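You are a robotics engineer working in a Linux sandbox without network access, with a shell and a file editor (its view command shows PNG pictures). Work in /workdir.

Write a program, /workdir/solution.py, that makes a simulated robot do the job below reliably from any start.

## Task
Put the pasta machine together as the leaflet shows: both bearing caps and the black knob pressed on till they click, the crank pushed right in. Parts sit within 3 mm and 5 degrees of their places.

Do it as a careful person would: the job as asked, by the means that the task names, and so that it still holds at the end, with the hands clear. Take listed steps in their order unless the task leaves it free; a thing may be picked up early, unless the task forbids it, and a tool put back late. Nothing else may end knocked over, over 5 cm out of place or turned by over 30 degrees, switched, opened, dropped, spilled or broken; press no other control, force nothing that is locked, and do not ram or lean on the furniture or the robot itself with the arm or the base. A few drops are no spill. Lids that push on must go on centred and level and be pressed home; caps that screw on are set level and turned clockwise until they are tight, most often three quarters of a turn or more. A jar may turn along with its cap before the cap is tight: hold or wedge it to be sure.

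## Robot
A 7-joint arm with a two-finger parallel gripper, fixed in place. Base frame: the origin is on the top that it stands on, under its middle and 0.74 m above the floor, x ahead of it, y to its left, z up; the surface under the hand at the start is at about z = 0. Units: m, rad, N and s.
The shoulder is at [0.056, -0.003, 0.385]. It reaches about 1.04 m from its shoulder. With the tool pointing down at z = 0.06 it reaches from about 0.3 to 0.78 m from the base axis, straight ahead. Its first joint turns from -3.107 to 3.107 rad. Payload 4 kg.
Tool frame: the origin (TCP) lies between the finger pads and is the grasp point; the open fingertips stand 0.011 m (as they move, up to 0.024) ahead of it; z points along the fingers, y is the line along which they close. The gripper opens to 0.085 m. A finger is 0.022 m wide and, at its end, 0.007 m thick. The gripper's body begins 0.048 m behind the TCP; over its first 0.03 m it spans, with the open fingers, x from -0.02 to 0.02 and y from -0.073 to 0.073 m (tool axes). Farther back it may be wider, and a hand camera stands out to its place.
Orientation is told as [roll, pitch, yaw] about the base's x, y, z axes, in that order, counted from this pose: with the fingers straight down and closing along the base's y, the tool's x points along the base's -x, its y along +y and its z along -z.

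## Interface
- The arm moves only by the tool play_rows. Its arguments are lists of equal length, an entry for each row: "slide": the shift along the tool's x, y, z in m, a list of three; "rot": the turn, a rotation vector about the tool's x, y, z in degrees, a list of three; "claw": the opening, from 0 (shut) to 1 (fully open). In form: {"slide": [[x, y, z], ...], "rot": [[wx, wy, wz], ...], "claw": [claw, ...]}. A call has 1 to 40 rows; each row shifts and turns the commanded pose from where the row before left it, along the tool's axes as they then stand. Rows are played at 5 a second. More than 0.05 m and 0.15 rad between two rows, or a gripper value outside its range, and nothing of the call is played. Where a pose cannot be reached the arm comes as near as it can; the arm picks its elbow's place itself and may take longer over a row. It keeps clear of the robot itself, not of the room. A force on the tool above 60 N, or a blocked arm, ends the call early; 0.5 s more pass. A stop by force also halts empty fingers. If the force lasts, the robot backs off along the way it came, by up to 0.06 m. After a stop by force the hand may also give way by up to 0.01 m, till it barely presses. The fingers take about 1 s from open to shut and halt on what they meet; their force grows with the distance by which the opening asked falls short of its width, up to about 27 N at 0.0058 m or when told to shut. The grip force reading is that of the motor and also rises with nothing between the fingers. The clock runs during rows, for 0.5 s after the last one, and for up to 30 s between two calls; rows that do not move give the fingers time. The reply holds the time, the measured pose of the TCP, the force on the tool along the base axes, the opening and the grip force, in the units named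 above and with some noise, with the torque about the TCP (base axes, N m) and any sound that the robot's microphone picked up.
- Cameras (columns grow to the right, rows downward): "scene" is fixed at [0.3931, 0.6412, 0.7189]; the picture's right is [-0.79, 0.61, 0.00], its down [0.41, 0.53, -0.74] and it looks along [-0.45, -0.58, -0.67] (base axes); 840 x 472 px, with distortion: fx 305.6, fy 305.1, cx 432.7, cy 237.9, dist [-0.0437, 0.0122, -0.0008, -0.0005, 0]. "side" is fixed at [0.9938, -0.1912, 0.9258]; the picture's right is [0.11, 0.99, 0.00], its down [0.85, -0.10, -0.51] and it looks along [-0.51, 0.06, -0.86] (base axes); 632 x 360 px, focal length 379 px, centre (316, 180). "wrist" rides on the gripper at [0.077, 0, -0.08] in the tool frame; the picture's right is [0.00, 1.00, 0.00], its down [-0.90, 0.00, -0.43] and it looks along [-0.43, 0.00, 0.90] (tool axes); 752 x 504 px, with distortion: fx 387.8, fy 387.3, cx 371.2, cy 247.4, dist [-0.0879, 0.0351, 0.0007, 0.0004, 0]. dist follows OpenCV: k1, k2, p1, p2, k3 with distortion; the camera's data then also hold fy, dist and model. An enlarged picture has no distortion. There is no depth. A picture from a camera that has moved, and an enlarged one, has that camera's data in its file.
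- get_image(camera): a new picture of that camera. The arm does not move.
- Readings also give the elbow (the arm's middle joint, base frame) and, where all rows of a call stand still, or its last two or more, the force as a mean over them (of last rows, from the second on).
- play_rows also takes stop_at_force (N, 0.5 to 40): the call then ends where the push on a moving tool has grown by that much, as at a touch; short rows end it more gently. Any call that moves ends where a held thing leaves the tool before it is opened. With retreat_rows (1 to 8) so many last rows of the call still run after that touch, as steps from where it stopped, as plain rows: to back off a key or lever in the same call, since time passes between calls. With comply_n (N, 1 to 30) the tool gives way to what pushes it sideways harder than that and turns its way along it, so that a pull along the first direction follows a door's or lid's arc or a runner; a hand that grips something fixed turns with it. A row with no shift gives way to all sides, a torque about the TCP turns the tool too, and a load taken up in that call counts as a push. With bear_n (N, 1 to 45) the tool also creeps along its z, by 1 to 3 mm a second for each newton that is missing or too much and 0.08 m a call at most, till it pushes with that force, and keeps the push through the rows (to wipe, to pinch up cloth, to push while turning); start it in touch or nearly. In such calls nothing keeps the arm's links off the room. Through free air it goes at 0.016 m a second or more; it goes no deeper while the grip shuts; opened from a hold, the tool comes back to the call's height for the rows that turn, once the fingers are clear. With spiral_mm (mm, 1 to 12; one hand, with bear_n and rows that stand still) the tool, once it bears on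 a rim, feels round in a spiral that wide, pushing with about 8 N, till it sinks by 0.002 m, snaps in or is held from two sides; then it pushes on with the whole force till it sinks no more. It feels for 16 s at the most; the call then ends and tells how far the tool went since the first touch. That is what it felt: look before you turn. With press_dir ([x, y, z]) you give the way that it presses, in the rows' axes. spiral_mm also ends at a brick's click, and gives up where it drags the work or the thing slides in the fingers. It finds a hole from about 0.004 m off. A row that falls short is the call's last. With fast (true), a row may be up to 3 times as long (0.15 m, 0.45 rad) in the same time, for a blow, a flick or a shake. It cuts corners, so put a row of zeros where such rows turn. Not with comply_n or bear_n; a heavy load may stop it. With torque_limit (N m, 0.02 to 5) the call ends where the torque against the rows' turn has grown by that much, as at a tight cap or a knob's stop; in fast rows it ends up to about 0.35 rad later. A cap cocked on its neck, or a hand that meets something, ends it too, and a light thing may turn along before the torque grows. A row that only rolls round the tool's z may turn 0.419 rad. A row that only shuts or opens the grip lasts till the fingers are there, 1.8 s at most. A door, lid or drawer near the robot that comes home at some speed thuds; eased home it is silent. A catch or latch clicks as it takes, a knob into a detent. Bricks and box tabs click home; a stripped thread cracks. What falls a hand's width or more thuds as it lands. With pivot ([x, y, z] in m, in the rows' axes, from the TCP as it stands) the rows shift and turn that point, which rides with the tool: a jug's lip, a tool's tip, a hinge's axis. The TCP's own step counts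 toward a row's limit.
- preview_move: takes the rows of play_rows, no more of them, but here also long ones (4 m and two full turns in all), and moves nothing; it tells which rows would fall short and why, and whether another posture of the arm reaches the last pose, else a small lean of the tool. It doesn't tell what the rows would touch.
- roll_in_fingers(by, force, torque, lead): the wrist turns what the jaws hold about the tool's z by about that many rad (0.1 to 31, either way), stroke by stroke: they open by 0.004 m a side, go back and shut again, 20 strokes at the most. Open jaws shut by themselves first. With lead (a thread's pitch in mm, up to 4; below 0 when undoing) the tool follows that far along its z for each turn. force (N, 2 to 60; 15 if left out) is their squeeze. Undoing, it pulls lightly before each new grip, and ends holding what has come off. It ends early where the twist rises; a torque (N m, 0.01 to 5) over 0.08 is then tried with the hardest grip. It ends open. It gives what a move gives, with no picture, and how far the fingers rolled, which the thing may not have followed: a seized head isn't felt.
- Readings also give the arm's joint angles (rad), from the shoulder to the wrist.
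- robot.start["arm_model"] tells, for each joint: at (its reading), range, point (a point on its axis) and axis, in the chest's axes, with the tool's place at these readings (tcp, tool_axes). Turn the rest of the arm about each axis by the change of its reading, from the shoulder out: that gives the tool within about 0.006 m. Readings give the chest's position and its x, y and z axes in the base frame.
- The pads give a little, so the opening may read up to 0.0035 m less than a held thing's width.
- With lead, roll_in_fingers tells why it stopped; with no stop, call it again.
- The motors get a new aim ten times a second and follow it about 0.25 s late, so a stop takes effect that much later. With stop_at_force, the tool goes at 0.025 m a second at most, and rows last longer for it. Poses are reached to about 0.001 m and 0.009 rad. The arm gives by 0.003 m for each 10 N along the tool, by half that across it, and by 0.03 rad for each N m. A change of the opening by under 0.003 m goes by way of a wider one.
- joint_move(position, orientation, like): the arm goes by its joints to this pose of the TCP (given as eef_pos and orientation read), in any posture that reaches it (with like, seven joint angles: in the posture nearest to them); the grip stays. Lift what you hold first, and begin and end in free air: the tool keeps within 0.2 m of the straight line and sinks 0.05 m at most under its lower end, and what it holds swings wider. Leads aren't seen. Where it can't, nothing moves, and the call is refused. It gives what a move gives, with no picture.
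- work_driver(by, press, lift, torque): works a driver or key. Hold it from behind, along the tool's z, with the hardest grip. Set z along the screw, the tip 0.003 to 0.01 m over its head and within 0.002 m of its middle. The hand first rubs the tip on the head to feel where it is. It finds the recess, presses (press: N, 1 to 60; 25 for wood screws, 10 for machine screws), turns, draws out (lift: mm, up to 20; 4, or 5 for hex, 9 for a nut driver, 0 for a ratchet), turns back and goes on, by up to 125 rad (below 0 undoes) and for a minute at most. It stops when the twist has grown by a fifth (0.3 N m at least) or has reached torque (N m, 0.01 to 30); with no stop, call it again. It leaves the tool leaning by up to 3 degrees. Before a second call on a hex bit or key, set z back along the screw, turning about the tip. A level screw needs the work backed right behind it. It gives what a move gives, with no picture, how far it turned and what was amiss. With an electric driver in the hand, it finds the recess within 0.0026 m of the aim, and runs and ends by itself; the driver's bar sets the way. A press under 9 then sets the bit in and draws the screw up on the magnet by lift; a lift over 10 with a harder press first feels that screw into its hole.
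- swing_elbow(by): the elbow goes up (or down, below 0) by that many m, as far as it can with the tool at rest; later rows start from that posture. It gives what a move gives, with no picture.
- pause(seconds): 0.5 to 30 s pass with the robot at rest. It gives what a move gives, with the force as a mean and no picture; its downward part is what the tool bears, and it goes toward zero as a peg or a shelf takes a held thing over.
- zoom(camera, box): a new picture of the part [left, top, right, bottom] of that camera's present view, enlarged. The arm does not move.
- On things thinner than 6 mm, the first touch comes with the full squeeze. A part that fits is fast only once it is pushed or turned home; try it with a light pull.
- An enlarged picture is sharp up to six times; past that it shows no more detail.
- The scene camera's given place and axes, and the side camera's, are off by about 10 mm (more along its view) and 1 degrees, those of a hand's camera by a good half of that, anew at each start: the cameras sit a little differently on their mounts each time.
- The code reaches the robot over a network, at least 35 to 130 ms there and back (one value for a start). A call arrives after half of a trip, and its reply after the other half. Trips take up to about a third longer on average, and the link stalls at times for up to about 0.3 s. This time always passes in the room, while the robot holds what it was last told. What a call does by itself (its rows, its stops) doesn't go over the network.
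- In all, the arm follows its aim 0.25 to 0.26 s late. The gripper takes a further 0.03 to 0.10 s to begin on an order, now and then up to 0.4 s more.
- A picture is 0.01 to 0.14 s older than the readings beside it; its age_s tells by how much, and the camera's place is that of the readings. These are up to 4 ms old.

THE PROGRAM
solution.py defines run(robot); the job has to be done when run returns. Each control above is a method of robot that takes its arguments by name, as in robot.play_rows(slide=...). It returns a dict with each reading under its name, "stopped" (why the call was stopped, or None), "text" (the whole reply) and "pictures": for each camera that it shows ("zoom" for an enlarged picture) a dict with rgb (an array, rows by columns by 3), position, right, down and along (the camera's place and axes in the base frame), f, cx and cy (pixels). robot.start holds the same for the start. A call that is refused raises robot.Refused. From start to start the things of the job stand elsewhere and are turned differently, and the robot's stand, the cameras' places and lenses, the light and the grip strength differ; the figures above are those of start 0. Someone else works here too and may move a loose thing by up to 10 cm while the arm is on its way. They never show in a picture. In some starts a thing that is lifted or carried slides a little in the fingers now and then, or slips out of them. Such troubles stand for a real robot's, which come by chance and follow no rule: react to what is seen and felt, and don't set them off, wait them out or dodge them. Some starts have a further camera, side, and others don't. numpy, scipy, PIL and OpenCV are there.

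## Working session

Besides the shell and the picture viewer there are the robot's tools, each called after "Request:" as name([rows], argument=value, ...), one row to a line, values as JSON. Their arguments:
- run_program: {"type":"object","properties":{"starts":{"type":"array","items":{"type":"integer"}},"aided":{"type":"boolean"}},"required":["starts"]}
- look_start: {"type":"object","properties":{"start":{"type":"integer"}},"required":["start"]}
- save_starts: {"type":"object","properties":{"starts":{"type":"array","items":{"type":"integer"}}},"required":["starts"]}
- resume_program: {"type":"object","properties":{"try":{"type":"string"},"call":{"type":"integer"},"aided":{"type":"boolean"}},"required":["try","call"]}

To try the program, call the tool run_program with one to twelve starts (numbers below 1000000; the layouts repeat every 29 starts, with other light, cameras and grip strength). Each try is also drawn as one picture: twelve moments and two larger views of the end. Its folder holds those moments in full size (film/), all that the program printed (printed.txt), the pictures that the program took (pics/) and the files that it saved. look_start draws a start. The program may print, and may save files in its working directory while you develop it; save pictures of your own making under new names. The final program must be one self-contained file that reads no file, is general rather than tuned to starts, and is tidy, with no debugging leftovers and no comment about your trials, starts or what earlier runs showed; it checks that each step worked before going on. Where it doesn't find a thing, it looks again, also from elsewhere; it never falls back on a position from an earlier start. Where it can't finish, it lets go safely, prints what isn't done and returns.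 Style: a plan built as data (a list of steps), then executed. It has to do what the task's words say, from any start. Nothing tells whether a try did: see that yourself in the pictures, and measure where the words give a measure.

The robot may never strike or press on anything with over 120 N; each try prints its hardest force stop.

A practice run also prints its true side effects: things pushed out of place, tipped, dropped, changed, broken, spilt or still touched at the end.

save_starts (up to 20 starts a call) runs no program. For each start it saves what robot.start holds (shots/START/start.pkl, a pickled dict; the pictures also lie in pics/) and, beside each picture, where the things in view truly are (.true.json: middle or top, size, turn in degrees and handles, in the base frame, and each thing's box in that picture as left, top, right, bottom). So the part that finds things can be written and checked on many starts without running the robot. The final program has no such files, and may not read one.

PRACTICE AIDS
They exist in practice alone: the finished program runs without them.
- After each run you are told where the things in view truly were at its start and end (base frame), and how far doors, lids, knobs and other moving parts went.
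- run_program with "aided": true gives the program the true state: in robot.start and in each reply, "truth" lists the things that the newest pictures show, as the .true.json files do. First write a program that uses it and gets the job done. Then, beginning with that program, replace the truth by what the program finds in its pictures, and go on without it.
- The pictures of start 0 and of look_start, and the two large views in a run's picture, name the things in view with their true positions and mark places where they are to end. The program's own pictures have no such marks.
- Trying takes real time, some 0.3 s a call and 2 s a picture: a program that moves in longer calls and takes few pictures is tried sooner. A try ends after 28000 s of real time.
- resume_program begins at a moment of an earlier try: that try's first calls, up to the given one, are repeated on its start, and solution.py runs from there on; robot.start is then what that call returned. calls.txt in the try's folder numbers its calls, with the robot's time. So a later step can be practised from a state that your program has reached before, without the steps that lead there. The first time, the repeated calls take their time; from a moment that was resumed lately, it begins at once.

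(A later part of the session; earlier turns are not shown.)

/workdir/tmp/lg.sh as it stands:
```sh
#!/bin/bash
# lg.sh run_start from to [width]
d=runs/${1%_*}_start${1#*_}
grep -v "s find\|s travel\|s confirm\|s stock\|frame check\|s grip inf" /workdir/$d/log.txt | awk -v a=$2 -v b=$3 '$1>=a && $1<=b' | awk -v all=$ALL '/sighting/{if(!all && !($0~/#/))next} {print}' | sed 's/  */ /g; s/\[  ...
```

Request:
run_program(starts=[211,212,213,214,215,216,217,218])

```text
start 211: the program ran to its end; ended at 836 s after 567 calls; force stops 0; side effects: none; picture: runs/032_start211/film.png
truly, at the start (base frame, m): crumb tray middle [0.396, 0.097, 0.01], turned 127.0 degrees; scraper middle [0.756, -0.234, 0.012], turned 147.0 degrees; steel roller middle [0.646, -0.326, 0.02], turned 60.0 degrees; scraper middle [0.712, -0.282, 0.012], turned 138.0 degrees; steel roller middle [0.616, -0.378, 0.02], turned 60.0 degrees; hopper middle [0.534, -0.47, 0.023], turned 125.0 degrees; hopper lid middle [0.329, 0.032, 0.017], turned 131.0 degrees; noodle attachment middle [0.231, -0.012, 0.026], turned 138.0 degrees; crank middle [0.194, -0.111, 0.009], turned 130.0 degrees; bearing cap middle [0.54, -0.081, 0.021], turned -116.0 degrees; bearing cap middle [0.513, -0.001, 0.021], turned -142.0 degrees; gap knob middle [0.617, -0.134, 0.01], turned -43.0 degrees; pasta machine frame middle [0.455, -0.172, 0.058], turned 135.0 degrees
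truly, at the end (base frame, m): crumb tray middle [0.434, -0.181, 0.02], turned 135.0 degrees; scraper middle [0.444, -0.17, 0.078], turned 135.0 degrees; steel roller middle [0.443, -0.17, 0.095], turned -135.0 degrees; scraper middle [0.425, -0.19, 0.078], turned 135.0 degrees; steel roller middle [0.425, -0.19, 0.095], turned 45.0 degrees; hopper middle [0.435, -0.18, 0.137], turned 135.0 degrees; hopper lid middle [0.434, -0.18, 0.169], turned 135.0 degrees; noodle attachment middle [0.485, -0.129, 0.066], turned 135.0 degrees; crank middle [0.329, -0.055, 0.056], turned 135.0 degrees; bearing cap middle [0.375, -0.121, 0.123], turned 135.0 degrees; bearing cap middle [0.494, -0.24, 0.122], turned 135.0 degrees; gap knob middle [0.523, -0.269, 0.105], turned -73.0 degrees; pasta machine frame middle [0.455, -0.172, 0.058], turned 135.0 degrees; roller rest middle [0.631, -0.352, 0.007], turned 150.0 degrees; leaflet middle [0.26, -0.454, 0.133], turned 131.0 degrees
64 TROUBLE crumb tray bet - it slipped out of the fingers
The pasta machine is put together.

start 212: the program ran to its end; ended at 753 s after 544 calls; force stops 0; side effects: none; picture: runs/032_start212/film.png
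truly, at the start (base frame, m): crumb tray middle [0.346, 0.157, 0.01], turned 137.0 degrees; scraper middle [0.743, -0.241, 0.012], turned 142.0 degrees; steel roller middle [0.671, -0.344, 0.02], turned 54.0 degrees; scraper middle [0.709, -0.283, 0.012], turned 134.0 degrees; steel roller middle [0.635, -0.393, 0.02], turned 54.0 degrees; hopper middle [0.488, -0.418, 0.023], turned 121.0 degrees; hopper lid middle [0.327, 0.044, 0.017], turned 139.0 degrees; noodle attachment middle [0.235, -0.014, 0.026], turned 145.0 degrees; crank middle [0.138, -0.163, 0.009], turned 129.0 degrees; bearing cap middle [0.578, -0.088, 0.021], turned -132.0 degrees; bearing cap middle [0.505, 0.027, 0.021], turned -120.0 degrees; gap knob middle [0.655, -0.147, 0.01], turned -53.0 degrees; pasta machine frame middle [0.455, -0.172, 0.058], turned 135.0 degrees
truly, at the end (base frame, m): crumb tray middle [0.436, -0.181, 0.02], turned -45.0 degrees; scraper middle [0.444, -0.171, 0.078], turned 135.0 degrees; steel roller middle [0.444, -0.171, 0.095], turned -135.0 degrees; scraper middle [0.426, -0.19, 0.078], turned 135.0 degrees; steel roller middle [0.426, -0.191, 0.095], turned 45.0 degrees; hopper middle [0.434, -0.18, 0.136], turned 135.0 degrees; hopper lid middle [0.434, -0.179, 0.169], turned -45.0 degrees; noodle attachment middle [0.485, -0.129, 0.066], turned 135.0 degrees; crank middle [0.329, -0.056, 0.056], turned 135.0 degrees; bearing cap middle [0.376, -0.121, 0.122], turned 135.0 degrees; bearing cap middle [0.494, -0.24, 0.122], turned 135.0 degrees; gap knob middle [0.523, -0.269, 0.105], turned -83.0 degrees; pasta machine frame middle [0.455, -0.172, 0.058], turned 135.0 degrees; roller rest middle [0.653, -0.368, 0.007], turned 144.0 degrees; leaflet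 middle [0.406, -0.595, 0.133], turned 129.0 degrees
The pasta machine is put together.

start 213: the program ran to its end; ended at 743 s after 530 calls; force stops 0; side effects: none; picture: runs/032_start213/film.png
truly, at the start (base frame, m): crumb tray middle [0.368, 0.147, 0.01], turned 136.0 degrees; scraper middle [0.749, -0.227, 0.012], turned 127.0 degrees; steel roller middle [0.695, -0.34, 0.02], turned 46.0 degrees; scraper middle [0.727, -0.286, 0.012], turned 137.0 degrees; steel roller middle [0.653, -0.383, 0.02], turned 46.0 degrees; hopper middle [0.562, -0.485, 0.023], turned 140.0 degrees; hopper lid middle [0.322, 0.042, 0.017], turned 138.0 degrees; noodle attachment middle [0.237, -0.024, 0.026], turned 130.0 degrees; crank middle [0.144, -0.241, 0.009], turned 171.0 degrees; bearing cap middle [0.584, -0.084, 0.021], turned -168.0 degrees; bearing cap middle [0.491, 0.01, 0.021], turned -116.0 degrees; gap knob middle [0.625, -0.167, 0.01], turned -43.0 degrees; pasta machine frame middle [0.455, -0.173, 0.058], turned 135.0 degrees; leaflet middle [0.381, -0.55, 0.133], turned 131.0 degrees; roller rest middle [0.674, -0.361, 0.007], turned 136.0 degrees
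truly, at the end (base frame, m): crumb tray middle [0.436, -0.18, 0.02], turned 135.0 degrees; scraper middle [0.445, -0.171, 0.078], turned 135.0 degrees; steel roller middle [0.444, -0.171, 0.095], turned -135.0 degrees; scraper middle [0.425, -0.19, 0.078], turned 135.0 degrees; steel roller middle [0.425, -0.19, 0.095], turned 45.0 degrees; hopper middle [0.435, -0.18, 0.136], turned 135.0 degrees; hopper lid middle [0.435, -0.18, 0.169], turned -45.0 degrees; noodle attachment middle [0.485, -0.129, 0.066], turned 135.0 degrees; crank middle [0.329, -0.056, 0.056], turned 135.0 degrees; bearing cap middle [0.375, -0.121, 0.122], turned 135.0 degrees; bearing cap middle [0.494, -0.24, 0.122], turned 135.0 degrees; gap knob middle [0.523, -0.269, 0.105], turned -74.0 degrees; pasta machine frame middle [0.455, -0.173, 0.058], turned 135.0 degrees; roller rest middle [0.674, -0.361, 0.007], turned 136.0 degrees; leaflet middle [0.381, -0.55, 0.133], turned 131.0 degrees
The pasta machine is put together.

start 214: the program ran to its end; ended at 750 s after 542 calls; force stops 0; side effects: none; picture: runs/032_start214/film.png
truly, at the start (base frame, m): crumb tray middle [0.371, 0.119, 0.01], turned 128.0 degrees; scraper middle [0.744, -0.236, 0.012], turned 123.0 degrees; steel roller middle [0.65, -0.334, 0.02], turned 61.0 degrees; scraper middle [0.704, -0.286, 0.012], turned 140.0 degrees; steel roller middle [0.621, -0.387, 0.02], turned 61.0 degrees; hopper middle [0.481, -0.474, 0.023], turned 133.0 degrees; hopper lid middle [0.287, 0.071, 0.017], turned 139.0 degrees; noodle attachment middle [0.194, 0.032, 0.026], turned 125.0 degrees; crank middle [0.132, -0.201, 0.009], turned 159.0 degrees; bearing cap middle [0.583, -0.098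, 0.021], turned -115.0 degrees; bearing cap middle [0.465, -0.021, 0.021], turned -139.0 degrees; gap knob middle [0.625, -0.151, 0.01], turned -16.0 degrees; pasta machine frame middle [0.455, -0.172, 0.058], turned 135.0 degrees; roller rest middle [0.636, -0.36, 0.007], turned 151.0 degrees
truly, at the end (base frame, m): crumb tray middle [0.435, -0.179, 0.02], turned -45.0 degrees; scraper middle [0.444, -0.17, 0.078], turned 135.0 degrees; steel roller middle [0.425, -0.19, 0.095], turned 45.0 degrees; scraper middle [0.425, -0.19, 0.078], turned 135.0 degrees; steel roller middle [0.444, -0.171, 0.095], turned -135.0 degrees; hopper middle [0.435, -0.18, 0.136], turned 135.0 degrees; hopper lid middle [0.434, -0.18, 0.169], turned -45.0 degrees; noodle attachment middle [0.486, -0.129, 0.066], turned 135.0 degrees; crank middle [0.33, -0.056, 0.056], turned 135.0 degrees; bearing cap middle [0.376, -0.121, 0.122], turned 135.0 degrees; bearing cap middle [0.494, -0.24, 0.122], turned 136.0 degrees; gap knob middle [0.523, -0.269, 0.105], turned -52.0 degrees; pasta machine frame middle [0.455, -0.172, 0.058], turned 135.0 degrees; roller rest middle [0.635, -0.361, 0.007], turned 151.0 degrees; leaflet middle [0.288, -0.508, 0.133], turned 132.0 degrees
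The pasta machine is put together.

start 215: the program ran to its end; ended at 713 s after 548 calls; force stops 0; side effects: none; picture: runs/032_start215/film.png
truly, at the start (base frame, m): crumb tray middle [0.404, 0.103, 0.01], turned 139.0 degrees; scraper middle [0.755, -0.251, 0.012], turned 138.0 degrees; steel roller middle [0.654, -0.323, 0.02], turned 64.0 degrees; scraper middle [0.716, -0.288, 0.012], turned 135.0 degrees; steel roller middle [0.627, -0.377, 0.02], turned 64.0 degrees; hopper middle [0.474, -0.416, 0.023], turned 142.0 degrees; hopper lid middle [0.286, 0.083, 0.017], turned 133.0 degrees; noodle attachment middle [0.237, -0.003, 0.026], turned 130.0 degrees; crank middle [0.18, -0.188, 0.009], turned 113.0 degrees; bearing cap middle [0.615, -0.096, 0.021], turned -142.0 degrees; bearing cap middle [0.53, 0.004, 0.021], turned -114.0 degrees; gap knob middle [0.61, -0.159, 0.01], turned -52.0 degrees; pasta machine frame middle [0.455, -0.173, 0.058], turned 135.0 degrees
truly, at the end (base frame, m): crumb tray middle [0.436, -0.182, 0.02], turned 135.0 degrees; scraper middle [0.444, -0.171, 0.078], turned 135.0 degrees; steel roller middle [0.425, -0.19, 0.095], turned 45.0 degrees; scraper middle [0.424, -0.189, 0.078], turned 135.0 degrees; steel roller middle [0.444, -0.172, 0.095], turned -135.0 degrees; hopper middle [0.435, -0.18, 0.136], turned 135.0 degrees; hopper lid middle [0.435, -0.18, 0.169], turned 135.0 degrees; noodle attachment middle [0.485, -0.129, 0.066], turned 135.0 degrees; crank middle [0.329, -0.056, 0.056], turned 135.0 degrees; bearing cap middle [0.375, -0.121, 0.122], turned 135.0 degrees; bearing cap middle [0.494, -0.24, 0.122], turned 135.0 degrees; gap knob middle [0.523, -0.269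, 0.105], turned -75.0 degrees; pasta machine frame middle [0.455, -0.173, 0.058], turned 135.0 degrees; roller rest middle [0.641, -0.351, 0.007], turned 154.0 degrees; leaflet middle [0.31, -0.501, 0.133], turned 133.0 degrees
The pasta machine is put together.

start 216: the program ran to its end; ended at 873 s after 614 calls; force stops 0; side effects: none; picture: runs/032_start216/film.png
truly, at the start (base frame, m): crumb tray middle [0.4, 0.109, 0.01], turned 129.0 degrees; scraper middle [0.738, -0.256, 0.012], turned 136.0 degrees; steel roller middle [0.693, -0.348, 0.02], turned 38.0 degrees; scraper middle [0.732, -0.299, 0.012], turned 136.0 degrees; steel roller middle [0.645, -0.385, 0.02], turned 38.0 degrees; hopper middle [0.577, -0.451, 0.023], turned 125.0 degrees; hopper lid middle [0.295, 0.06, 0.017], turned 147.0 degrees; noodle attachment middle [0.241, -0.019, 0.026], turned 128.0 degrees; crank middle [0.145, -0.227, 0.009], turned 107.0 degrees; bearing cap middle [0.583, -0.075, 0.021], turned -134.0 degrees; bearing cap middle [0.531, -0.011, 0.021], turned -173.0 degrees; gap knob middle [0.625, -0.133, 0.01], turned -63.0 degrees; pasta machine frame middle [0.455, -0.172, 0.058], turned 135.0 degrees
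truly, at the end (base frame, m): crumb tray middle [0.435, -0.181, 0.02], turned 135.0 degrees; scraper middle [0.425, -0.19, 0.078], turned 135.0 degrees; steel roller middle [0.444, -0.171, 0.095], turned -135.0 degrees; scraper middle [0.445, -0.171, 0.078], turned 135.0 degrees; steel roller middle [0.426, -0.191, 0.095], turned 45.0 degrees; hopper middle [0.435, -0.18, 0.136], turned 135.0 degrees; hopper lid middle [0.434, -0.179, 0.169], turned 135.0 degrees; noodle attachment middle [0.485, -0.129, 0.066], turned 135.0 degrees; crank middle [0.329, -0.056, 0.056], turned 135.0 degrees; bearing cap middle [0.376, -0.121, 0.122], turned 135.0 degrees; bearing cap middle [0.494, -0.24, 0.122], turned 135.0 degrees; gap knob middle [0.523, -0.269, 0.105], turned -92.0 degrees; pasta machine frame middle [0.455, -0.172, 0.058], turned 135.0 degrees; roller rest middle [0.669, -0.367, 0.007], turned 128.0 degrees; leaflet middle [0.388, -0.554, 0.133], turned 130.0 degrees
42 TROUBLE crumb tray bet - it is not where it was
The pasta machine is put together.

start 217: the program ran to its end; ended at 916 s after 592 calls; force stops 0; side effects: none; picture: runs/032_start217/film.png
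truly, at the start (base frame, m): crumb tray middle [0.403, 0.109, 0.01], turned 132.0 degrees; scraper middle [0.768, -0.255, 0.012], turned 120.0 degrees; steel roller middle [0.655, -0.349, 0.02], turned 36.0 degrees; scraper middle [0.708, -0.303, 0.012], turned 140.0 degrees; steel roller middle [0.607, -0.384, 0.02], turned 36.0 degrees; hopper middle [0.472, -0.42, 0.023], turned 116.0 degrees; hopper lid middle [0.311, 0.038, 0.017], turned 125.0 degrees; noodle attachment middle [0.199, 0.021, 0.026], turned 128.0 degrees; crank middle [0.185, -0.146, 0.009], turned 116.0 degrees; bearing cap middle [0.592, -0.096, 0.021], turned -147.0 degrees; bearing cap middle [0.484, 0.004, 0.021], turned -119.0 degrees; gap knob middle [0.675, -0.163, 0.01], turned -15.0 degrees; pasta machine frame middle [0.455, -0.172, 0.058], turned 135.0 degrees; roller rest middle [0.631, -0.366, 0.007], turned 126.0 degrees
truly, at the end (base frame, m): crumb tray middle [0.437, -0.18, 0.02], turned 135.0 degrees; scraper middle [0.444, -0.171, 0.078], turned -45.0 degrees; steel roller middle [0.445, -0.172, 0.095], turned -135.0 degrees; scraper middle [0.426, -0.19, 0.078], turned 135.0 degrees; steel roller middle [0.426, -0.191, 0.095], turned 45.0 degrees; hopper middle [0.435, -0.18, 0.136], turned 135.0 degrees; hopper lid middle [0.435, -0.18, 0.169], turned -45.0 degrees; noodle attachment middle [0.486, -0.13, 0.066], turned 135.0 degrees; crank middle [0.329, -0.056, 0.056], turned 135.0 degrees; bearing cap middle [0.376, -0.121, 0.122], turned 134.0 degrees; bearing cap middle [0.494, -0.24, 0.122], turned 135.0 degrees; gap knob middle [0.523, -0.269, 0.105], turned -44.0 degrees; pasta machine frame middle [0.455, -0.172, 0.058], turned 135.0 degrees; roller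 rest middle [0.631, -0.366, 0.007], turned 126.0 degrees; leaflet middle [0.364, -0.591, 0.133], turned 137.0 degrees
254 TROUBLE left bearing c - it slipped out of the fingers
The pasta machine is put together.

start 218: the program ran to its end; ended at 1590 s after 853 calls; force stops 0; side effects: none; picture: runs/032_start218/film.png
truly, at the start (base frame, m): crumb tray middle [0.428, 0.085, 0.01], turned 131.0 degrees; scraper middle [0.766, -0.286, 0.012], turned 136.0 degrees; steel roller middle [0.684, -0.354, 0.02], turned 48.0 degrees; scraper middle [0.685, -0.138, 0.012], turned 134.0 degrees; steel roller middle [0.644, -0.398, 0.02], turned 48.0 degrees; hopper middle [0.536, -0.433, 0.023], turned 137.0 degrees; hopper lid middle [0.304, 0.071, 0.017], turned 136.0 degrees; noodle attachment middle [0.247, -0.014, 0.026], turned 125.0 degrees; crank middle [0.199, -0.211, 0.009], turned 97.0 degrees; bearing cap middle [0.493, -0.052, 0.021], turned -138.0 degrees; bearing cap middle [0.55, -0.095, 0.021], turned -125.0 degrees; gap knob middle [0.642, -0.179, 0.01], turned -37.0 degrees; pasta machine frame middle [0.455, -0.172, 0.058], turned 135.0 degrees
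truly, at the end (base frame, m): crumb tray middle [0.435, -0.18, 0.02], turned 135.0 degrees; scraper middle [0.445, -0.171, 0.078], turned 135.0 degrees; steel roller middle [0.444, -0.17, 0.095], turned -135.0 degrees; scraper middle [0.425, -0.19, 0.078], turned 135.0 degrees; steel roller middle [0.426, -0.19, 0.095], turned 45.0 degrees; hopper middle [0.435, -0.181, 0.136], turned 135.0 degrees; hopper lid middle [0.436, -0.18, 0.169], turned -45.0 degrees; noodle attachment middle [0.485, -0.129, 0.066], turned 135.0 degrees; crank middle [0.329, -0.056, 0.056], turned 135.0 degrees; bearing cap middle [0.494, -0.24, 0.122], turned 135.0 degrees; bearing cap middle [0.376, -0.121, 0.122], turned 135.0 degrees; gap knob middle [0.523, -0.268, 0.105], turned -60.0 degrees; pasta machine frame middle [0.455, -0.172, 0.058], turned 135.0 degrees; roller rest middle [0.665, -0.376, 0.007], turned 138.0 degrees; leaflet middle [0.349, -0.539, 0.133], turned 144.0 degrees
132 TROUBLE front scraper  - it slipped out of the fingers
231 TROUBLE front scraper  - it slipped out of the fingers
281 TROUBLE front scraper  - it is not where it was
560 TROUBLE right bearing  - it is not where it was
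The pasta machine is put together.
```

```bash
cd /workdir; for s in 211 212 213 214 215 216 217 218; do awk '/STEP rear scraper/{exit} / down |seated crumb/{print}' runs/032_start$s/log.txt | sed 's/  */ /g; s/\[ /[/g; s/<.*> #[0-9]* #[0-9]*//' | cut -c1-110 | tr '\n' '|'; echo; done; grep -h "HEARD\|press\|seated bearing" runs/032_start211/log.txt | sed 's/  */ /g' | cut -c1-220
```

```text
 112 262s seated crumb tray 0.74 [[-0.05 0.46 1.08] [-0.71 -0.14 -0.17]]|
 72 142s down [[0.96 0.61 0.51] [-0.08 -0.09 0.34]] [-0.56 0.92 -0.12 1.87 0.16 0.44 2.68]| 81 157s seated crumb tray 0.86 [[-0.97 -1.45 0.81] [-0.93 -0.5 -0.04]]|
 70 126s down [[-0.03 -0.45 0.18] [0.09 -0.24 0.32]] [-0.56 0.92 -0.13 1.88 0.18 0.43 2.67]| 79 141s seated crumb tray 0.73 [[-0.03 -1.27 0.61] [-0.97 -0.15 0.25]]|
 69 138s down [[-0.07 0.4 0.1 ] [0.16 0.34 0.13]] [-0.55 0.91 -0.12 1.87 0.15 0.45 2.69]| 78 152s seated crumb tray 0.68 [[0.75 -1.28 0.75] [-0.89 -0.22 0.15]]|
 67 120s down [[0.94 0.98 1.73] [-0.01 -0.57 -0.19]] stopped in row 3: TOUCH [-0.62 0.92 -0.17 1.87 0.2 0.44 2| 76 134s seated crumb tray 0.80 [[-1.87 0.74 0.12] [-0.65 -0.22 -0.02]]|
 114 250s down [[1.03 -0.48 2.45] [0.1 -0.1 -0.12]] stopped in row 5: TOUCH [-0.6 0.92 -0.16 1.88 0.18 0.43 2.| 123 265s seated crumb tray 0.75 [[-0.06 -0.38 0.38] [-0.55 0.03 0.03]]|
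 73 128s down [[-1.71 -0.7 0.13] [0.17 -0.29 -0.14]] [-0.55 0.92 -0.12 1.87 0.16 0.45 2.68]| 82 144s seated crumb tray 0.66 [[-0.61 -0.11 -1.08] [-0.19 0.32 0.12]]|
 67 116s down [[0.58 -0.49 0.53] [0.39 -0.08 -0.26]] [-0.56 0.92 -0.13 1.87 0.15 0.44 2.7 ]| 76 130s seated crumb tray 0.71 [[0.58 -0.73 -0.11] [-0.52 -0.02 -0.23]]|
 300 493s HEARD ['heard: snap']
 300 501s press [[0.52 0.66 0.25] [-0.1 0.2 0.2]] [-1.3, 0.1, 2.4] heard: snap | stopped in row 34: TOUCH
 308 511s seated bearing cap<[ 494.18 -239.96 101.15] [ 0.01 0.24 135.4 ]> #56 #57 0.89 [[0.12 0.07 0. ] [-0. 0.21 0.32]]
 339 545s HEARD ['heard: snap']
 347 557s seated bearing cap<[ 375.46 -121.4 102.32] [ 0.22 0.59 135.04]> #65 #66 0.92 [[-0.31 -0.04 1.25] [ 0.2 0.56 -0.04]]
 556 819s HEARD ['heard: snap']
```

```bash
cd /workdir; tmp/lg.sh 032_218 112 400 190 | grep -v " held \| look \|entered\|local"
```

```text
 115 177s seated scraper<[425.49 -189.22 65.86] [0.79 0.05 135.13]> #19 #20 0.70 [[0.34 -0.14 0.04] [0.81 0.04 0.04]]
 115 177s STEP front scraper into its slots
 115 177s grip 5.36 6.50 <[-1.29 -0. 27.05] [180. -10. 180.]> [-0.36 1.45 0. 0.45 0.08 1.08 -0.44] [-0.46 0.83 0. 1.78 -0.09 0.7 2.89]
 128 193s closed 16.40 21.10 [-0.4, -0.1, 0.1] [[-0.23 -0.28 -0.26] [-0.2 -0. 0.19]] [-0.35 1.44 0.04 0.47 0.04 1.07 -0.44]
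 152 247s sighting scraper<[781.57 -271.29 8.22] [-90.57 -0.13 -48.84]> 202.56 0.60 -0.04 #24 #25
 162 289s sighting scraper<[781.3 -271.59 8.55] [93.92 0.13 131.18]> 302.50 0.54 -0.29 #26 #27
 162 289s grip 5.75 6.48 <[-5. -0. 25.5] [180. 0. 180.]> [0.01 0.92 0. 1.98 -0. 0.24 2.87] [-0.42 0.77 0. 1.94 -0. 0.43 -0.36]
 162 289s righting scraper<[781.3 -271.59 8.55] [93.92 0.13 131.18]> 264 10.56 2.68 <[7.87 21.61 8.2] [-90. 0. 160.]> 16.40 6.97 <[0. 0. 0.] [0. 0. 0.]> 0 <[-1.28 -3.51 15.55] [25.58 -8.93 -
 172 325s closed 15.80 22.10 [-0.1, -1.1, 0.1] [[0.75 -0.43 0.01] [-0.02 0.09 0.03]] [-0.23 1.37 0.04 0.69 0.29 0.84 -0.77]
 174 326s grip 5.93 6.48 <[-5. -0. 25.5] [180. 0. 180.]> [0.01 0.92 0. 1.98 -0. 0.24 2.87] [-0.42 0.77 0. 1.94 -0. 0.43 -0.36]
 181 348s aside False <[473.4 -0.44 15.61] [25.58 -8.96 -17.13]> <[473.69 -0.58 15.81] [25.53 -8.89 -16.9]> 
 182 350s open 26.00 [0.1, 0.8, 0.0] 
 204 397s sighting scraper<[473.05 -1.65 7.75] [89.9 -0.05 -12.51]> 429.46 0.78 -0.32 #32 #33
 220 446s sighting scraper<[472.94 -1.6 7.72] [89.73 -0.08 -12.46]> 597.96 0.71 -0.38 #34 #35
 220 446s grip 5.93 6.48 <[-5. -0. 25.5] [180. 0. 180.]> [0.01 0.92 0. 1.98 -0. 0.24 2.87] [-0.42 0.77 0. 1.94 -0. 0.43 -0.36]
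 220 446s righting scraper<[472.94 -1.6 7.72] [89.73 -0.08 -12.46]> 936 7.01 4.76 <[83.7 24.43 37.89] [-180. -70. -90.]> 14.20 7.16 <[0. 0. 0.] [0. 0. 0.]> 0 <[0. 0. 0.] [0. 0. 0.]>
 258 546s sighting scraper<[476.71 -4.27 7.88] [-89.93 0.03 171.12]> 403.46 0.75 -0.16 #38 #39
 273 593s sighting scraper<[476.62 -4.29 7.82] [89.98 -0.08 -8.87]> 611.32 0.73 -0.28 #40 #41
 273 593s righting scraper<[476.62 -4.29 7.82] [89.98 -0.08 -8.87]> 908 11.31 2.32 <[-24.53 19.7 8.2] [90. 0. -10.]> 16.40 3.94 <[1.84 11.81 8.1] [89.98 -0.08 -8.87]> 8.02 <[1.84 11.81 8.1] 
 281 627s TROUBLE it is not where it was 
 307 678s sighting scraper<[507.08 -1.55 7.69] [-89.94 0.08 171.14]> 409.32 0.76 -0.42 #44 #45
 322 728s sighting scraper<[506.88 -1.57 7.85] [-89.94 0.06 171.14]> 650.22 0.73 -0.23 #46 #47
 322 728s righting scraper<[506.88 -1.57 7.85] [-89.94 0.06 171.14]> 1008 11.37 3.27 <[51.53 -19.7 8.2] [90. 0. 170.]> 16.40 6.94 <[1.84 11.81 8.08] [-89.94 0.06 171.14]> 8.02 <[1.84 11.81 8
 332 766s closed 15.90 21.30 [0.0, 0.0, -0.2] [[0.39 -0.6 -0.39] [-0.04 0.02 0.04]] [-0.02 0.95 0.01 1.85 -0.06 0.51 -0.08]
 340 784s aside False <[488.24 15.27 8.02] [-90. 0. -45.09]> <[488.58 15.22 7.59] [-89.91 -0. -44.92]> stopped in row 6: TOUCH
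 341 785s open 26.00 [0.5, 0.6, 0.0] 
 361 829s sighting scraper<[488.93 15.9 7.8] [92.09 0.08 134.96]> 310.08 0.58 -0.66 #52 #53
 376 881s sighting scraper<[488.75 15.82 8.25] [91.78 0.02 134.93]> 486.24 0.56 -0.08 #54 #55
 376 881s grip 4.55 6.52 <[-3.22 -0. 26.37] [180. -5. 180.]> [-0.19 1.1 0. 1.34 0.08 0.63 -0.67] [-0.4 0.75 0. 2.03 0.12 0.29 -0.5]
 376 881s righting scraper<[488.75 15.82 8.25] [91.78 0.02 134.93]> 1308 6.57 4.94 <[-83.7 22.52 36.] [-180. -60. -90.]> 14.20 8.47 <[0. 0. 0.] [0. 0. 0.]> 0 <[0. 0. 0.] [0. 0. 0.]>
 387 920s closed 14.60 21.80 [0.0, 0.1, -0.4] [[-0.48 0.33 -0.15] [0.04 0.04 0.11]] [0.16 1.28 0.03 1.02 0.3 1.31 0.48]
 389 921s grip 5.71 6.52 <[-8.71 -0. 27.05] [180. 10. 180.]> [0.09 0.92 0. 2.05 0.35 0.33 0.36] [-0.46 0.84 0. 1.74 -0.08 0.72 -0.25]
 396 942s aside True <[403.75 -9.94 0.02] [-0. 0. -135.09]> <[403.97 -10.46 -0.63] [-0.22 -0.1 -135.]> 
 397 944s open 24.50 [0.5, 0.2, 0.2] 
 398 945s grip 5.71 6.52 <[-8.71 -0. 27.05] [180. 10. 180.]> [0.09 0.92 0. 2.05 0.35 0.33 0.36] [-0.46 0.84 0. 1.74 -0.08 0.72 -0.25]
```

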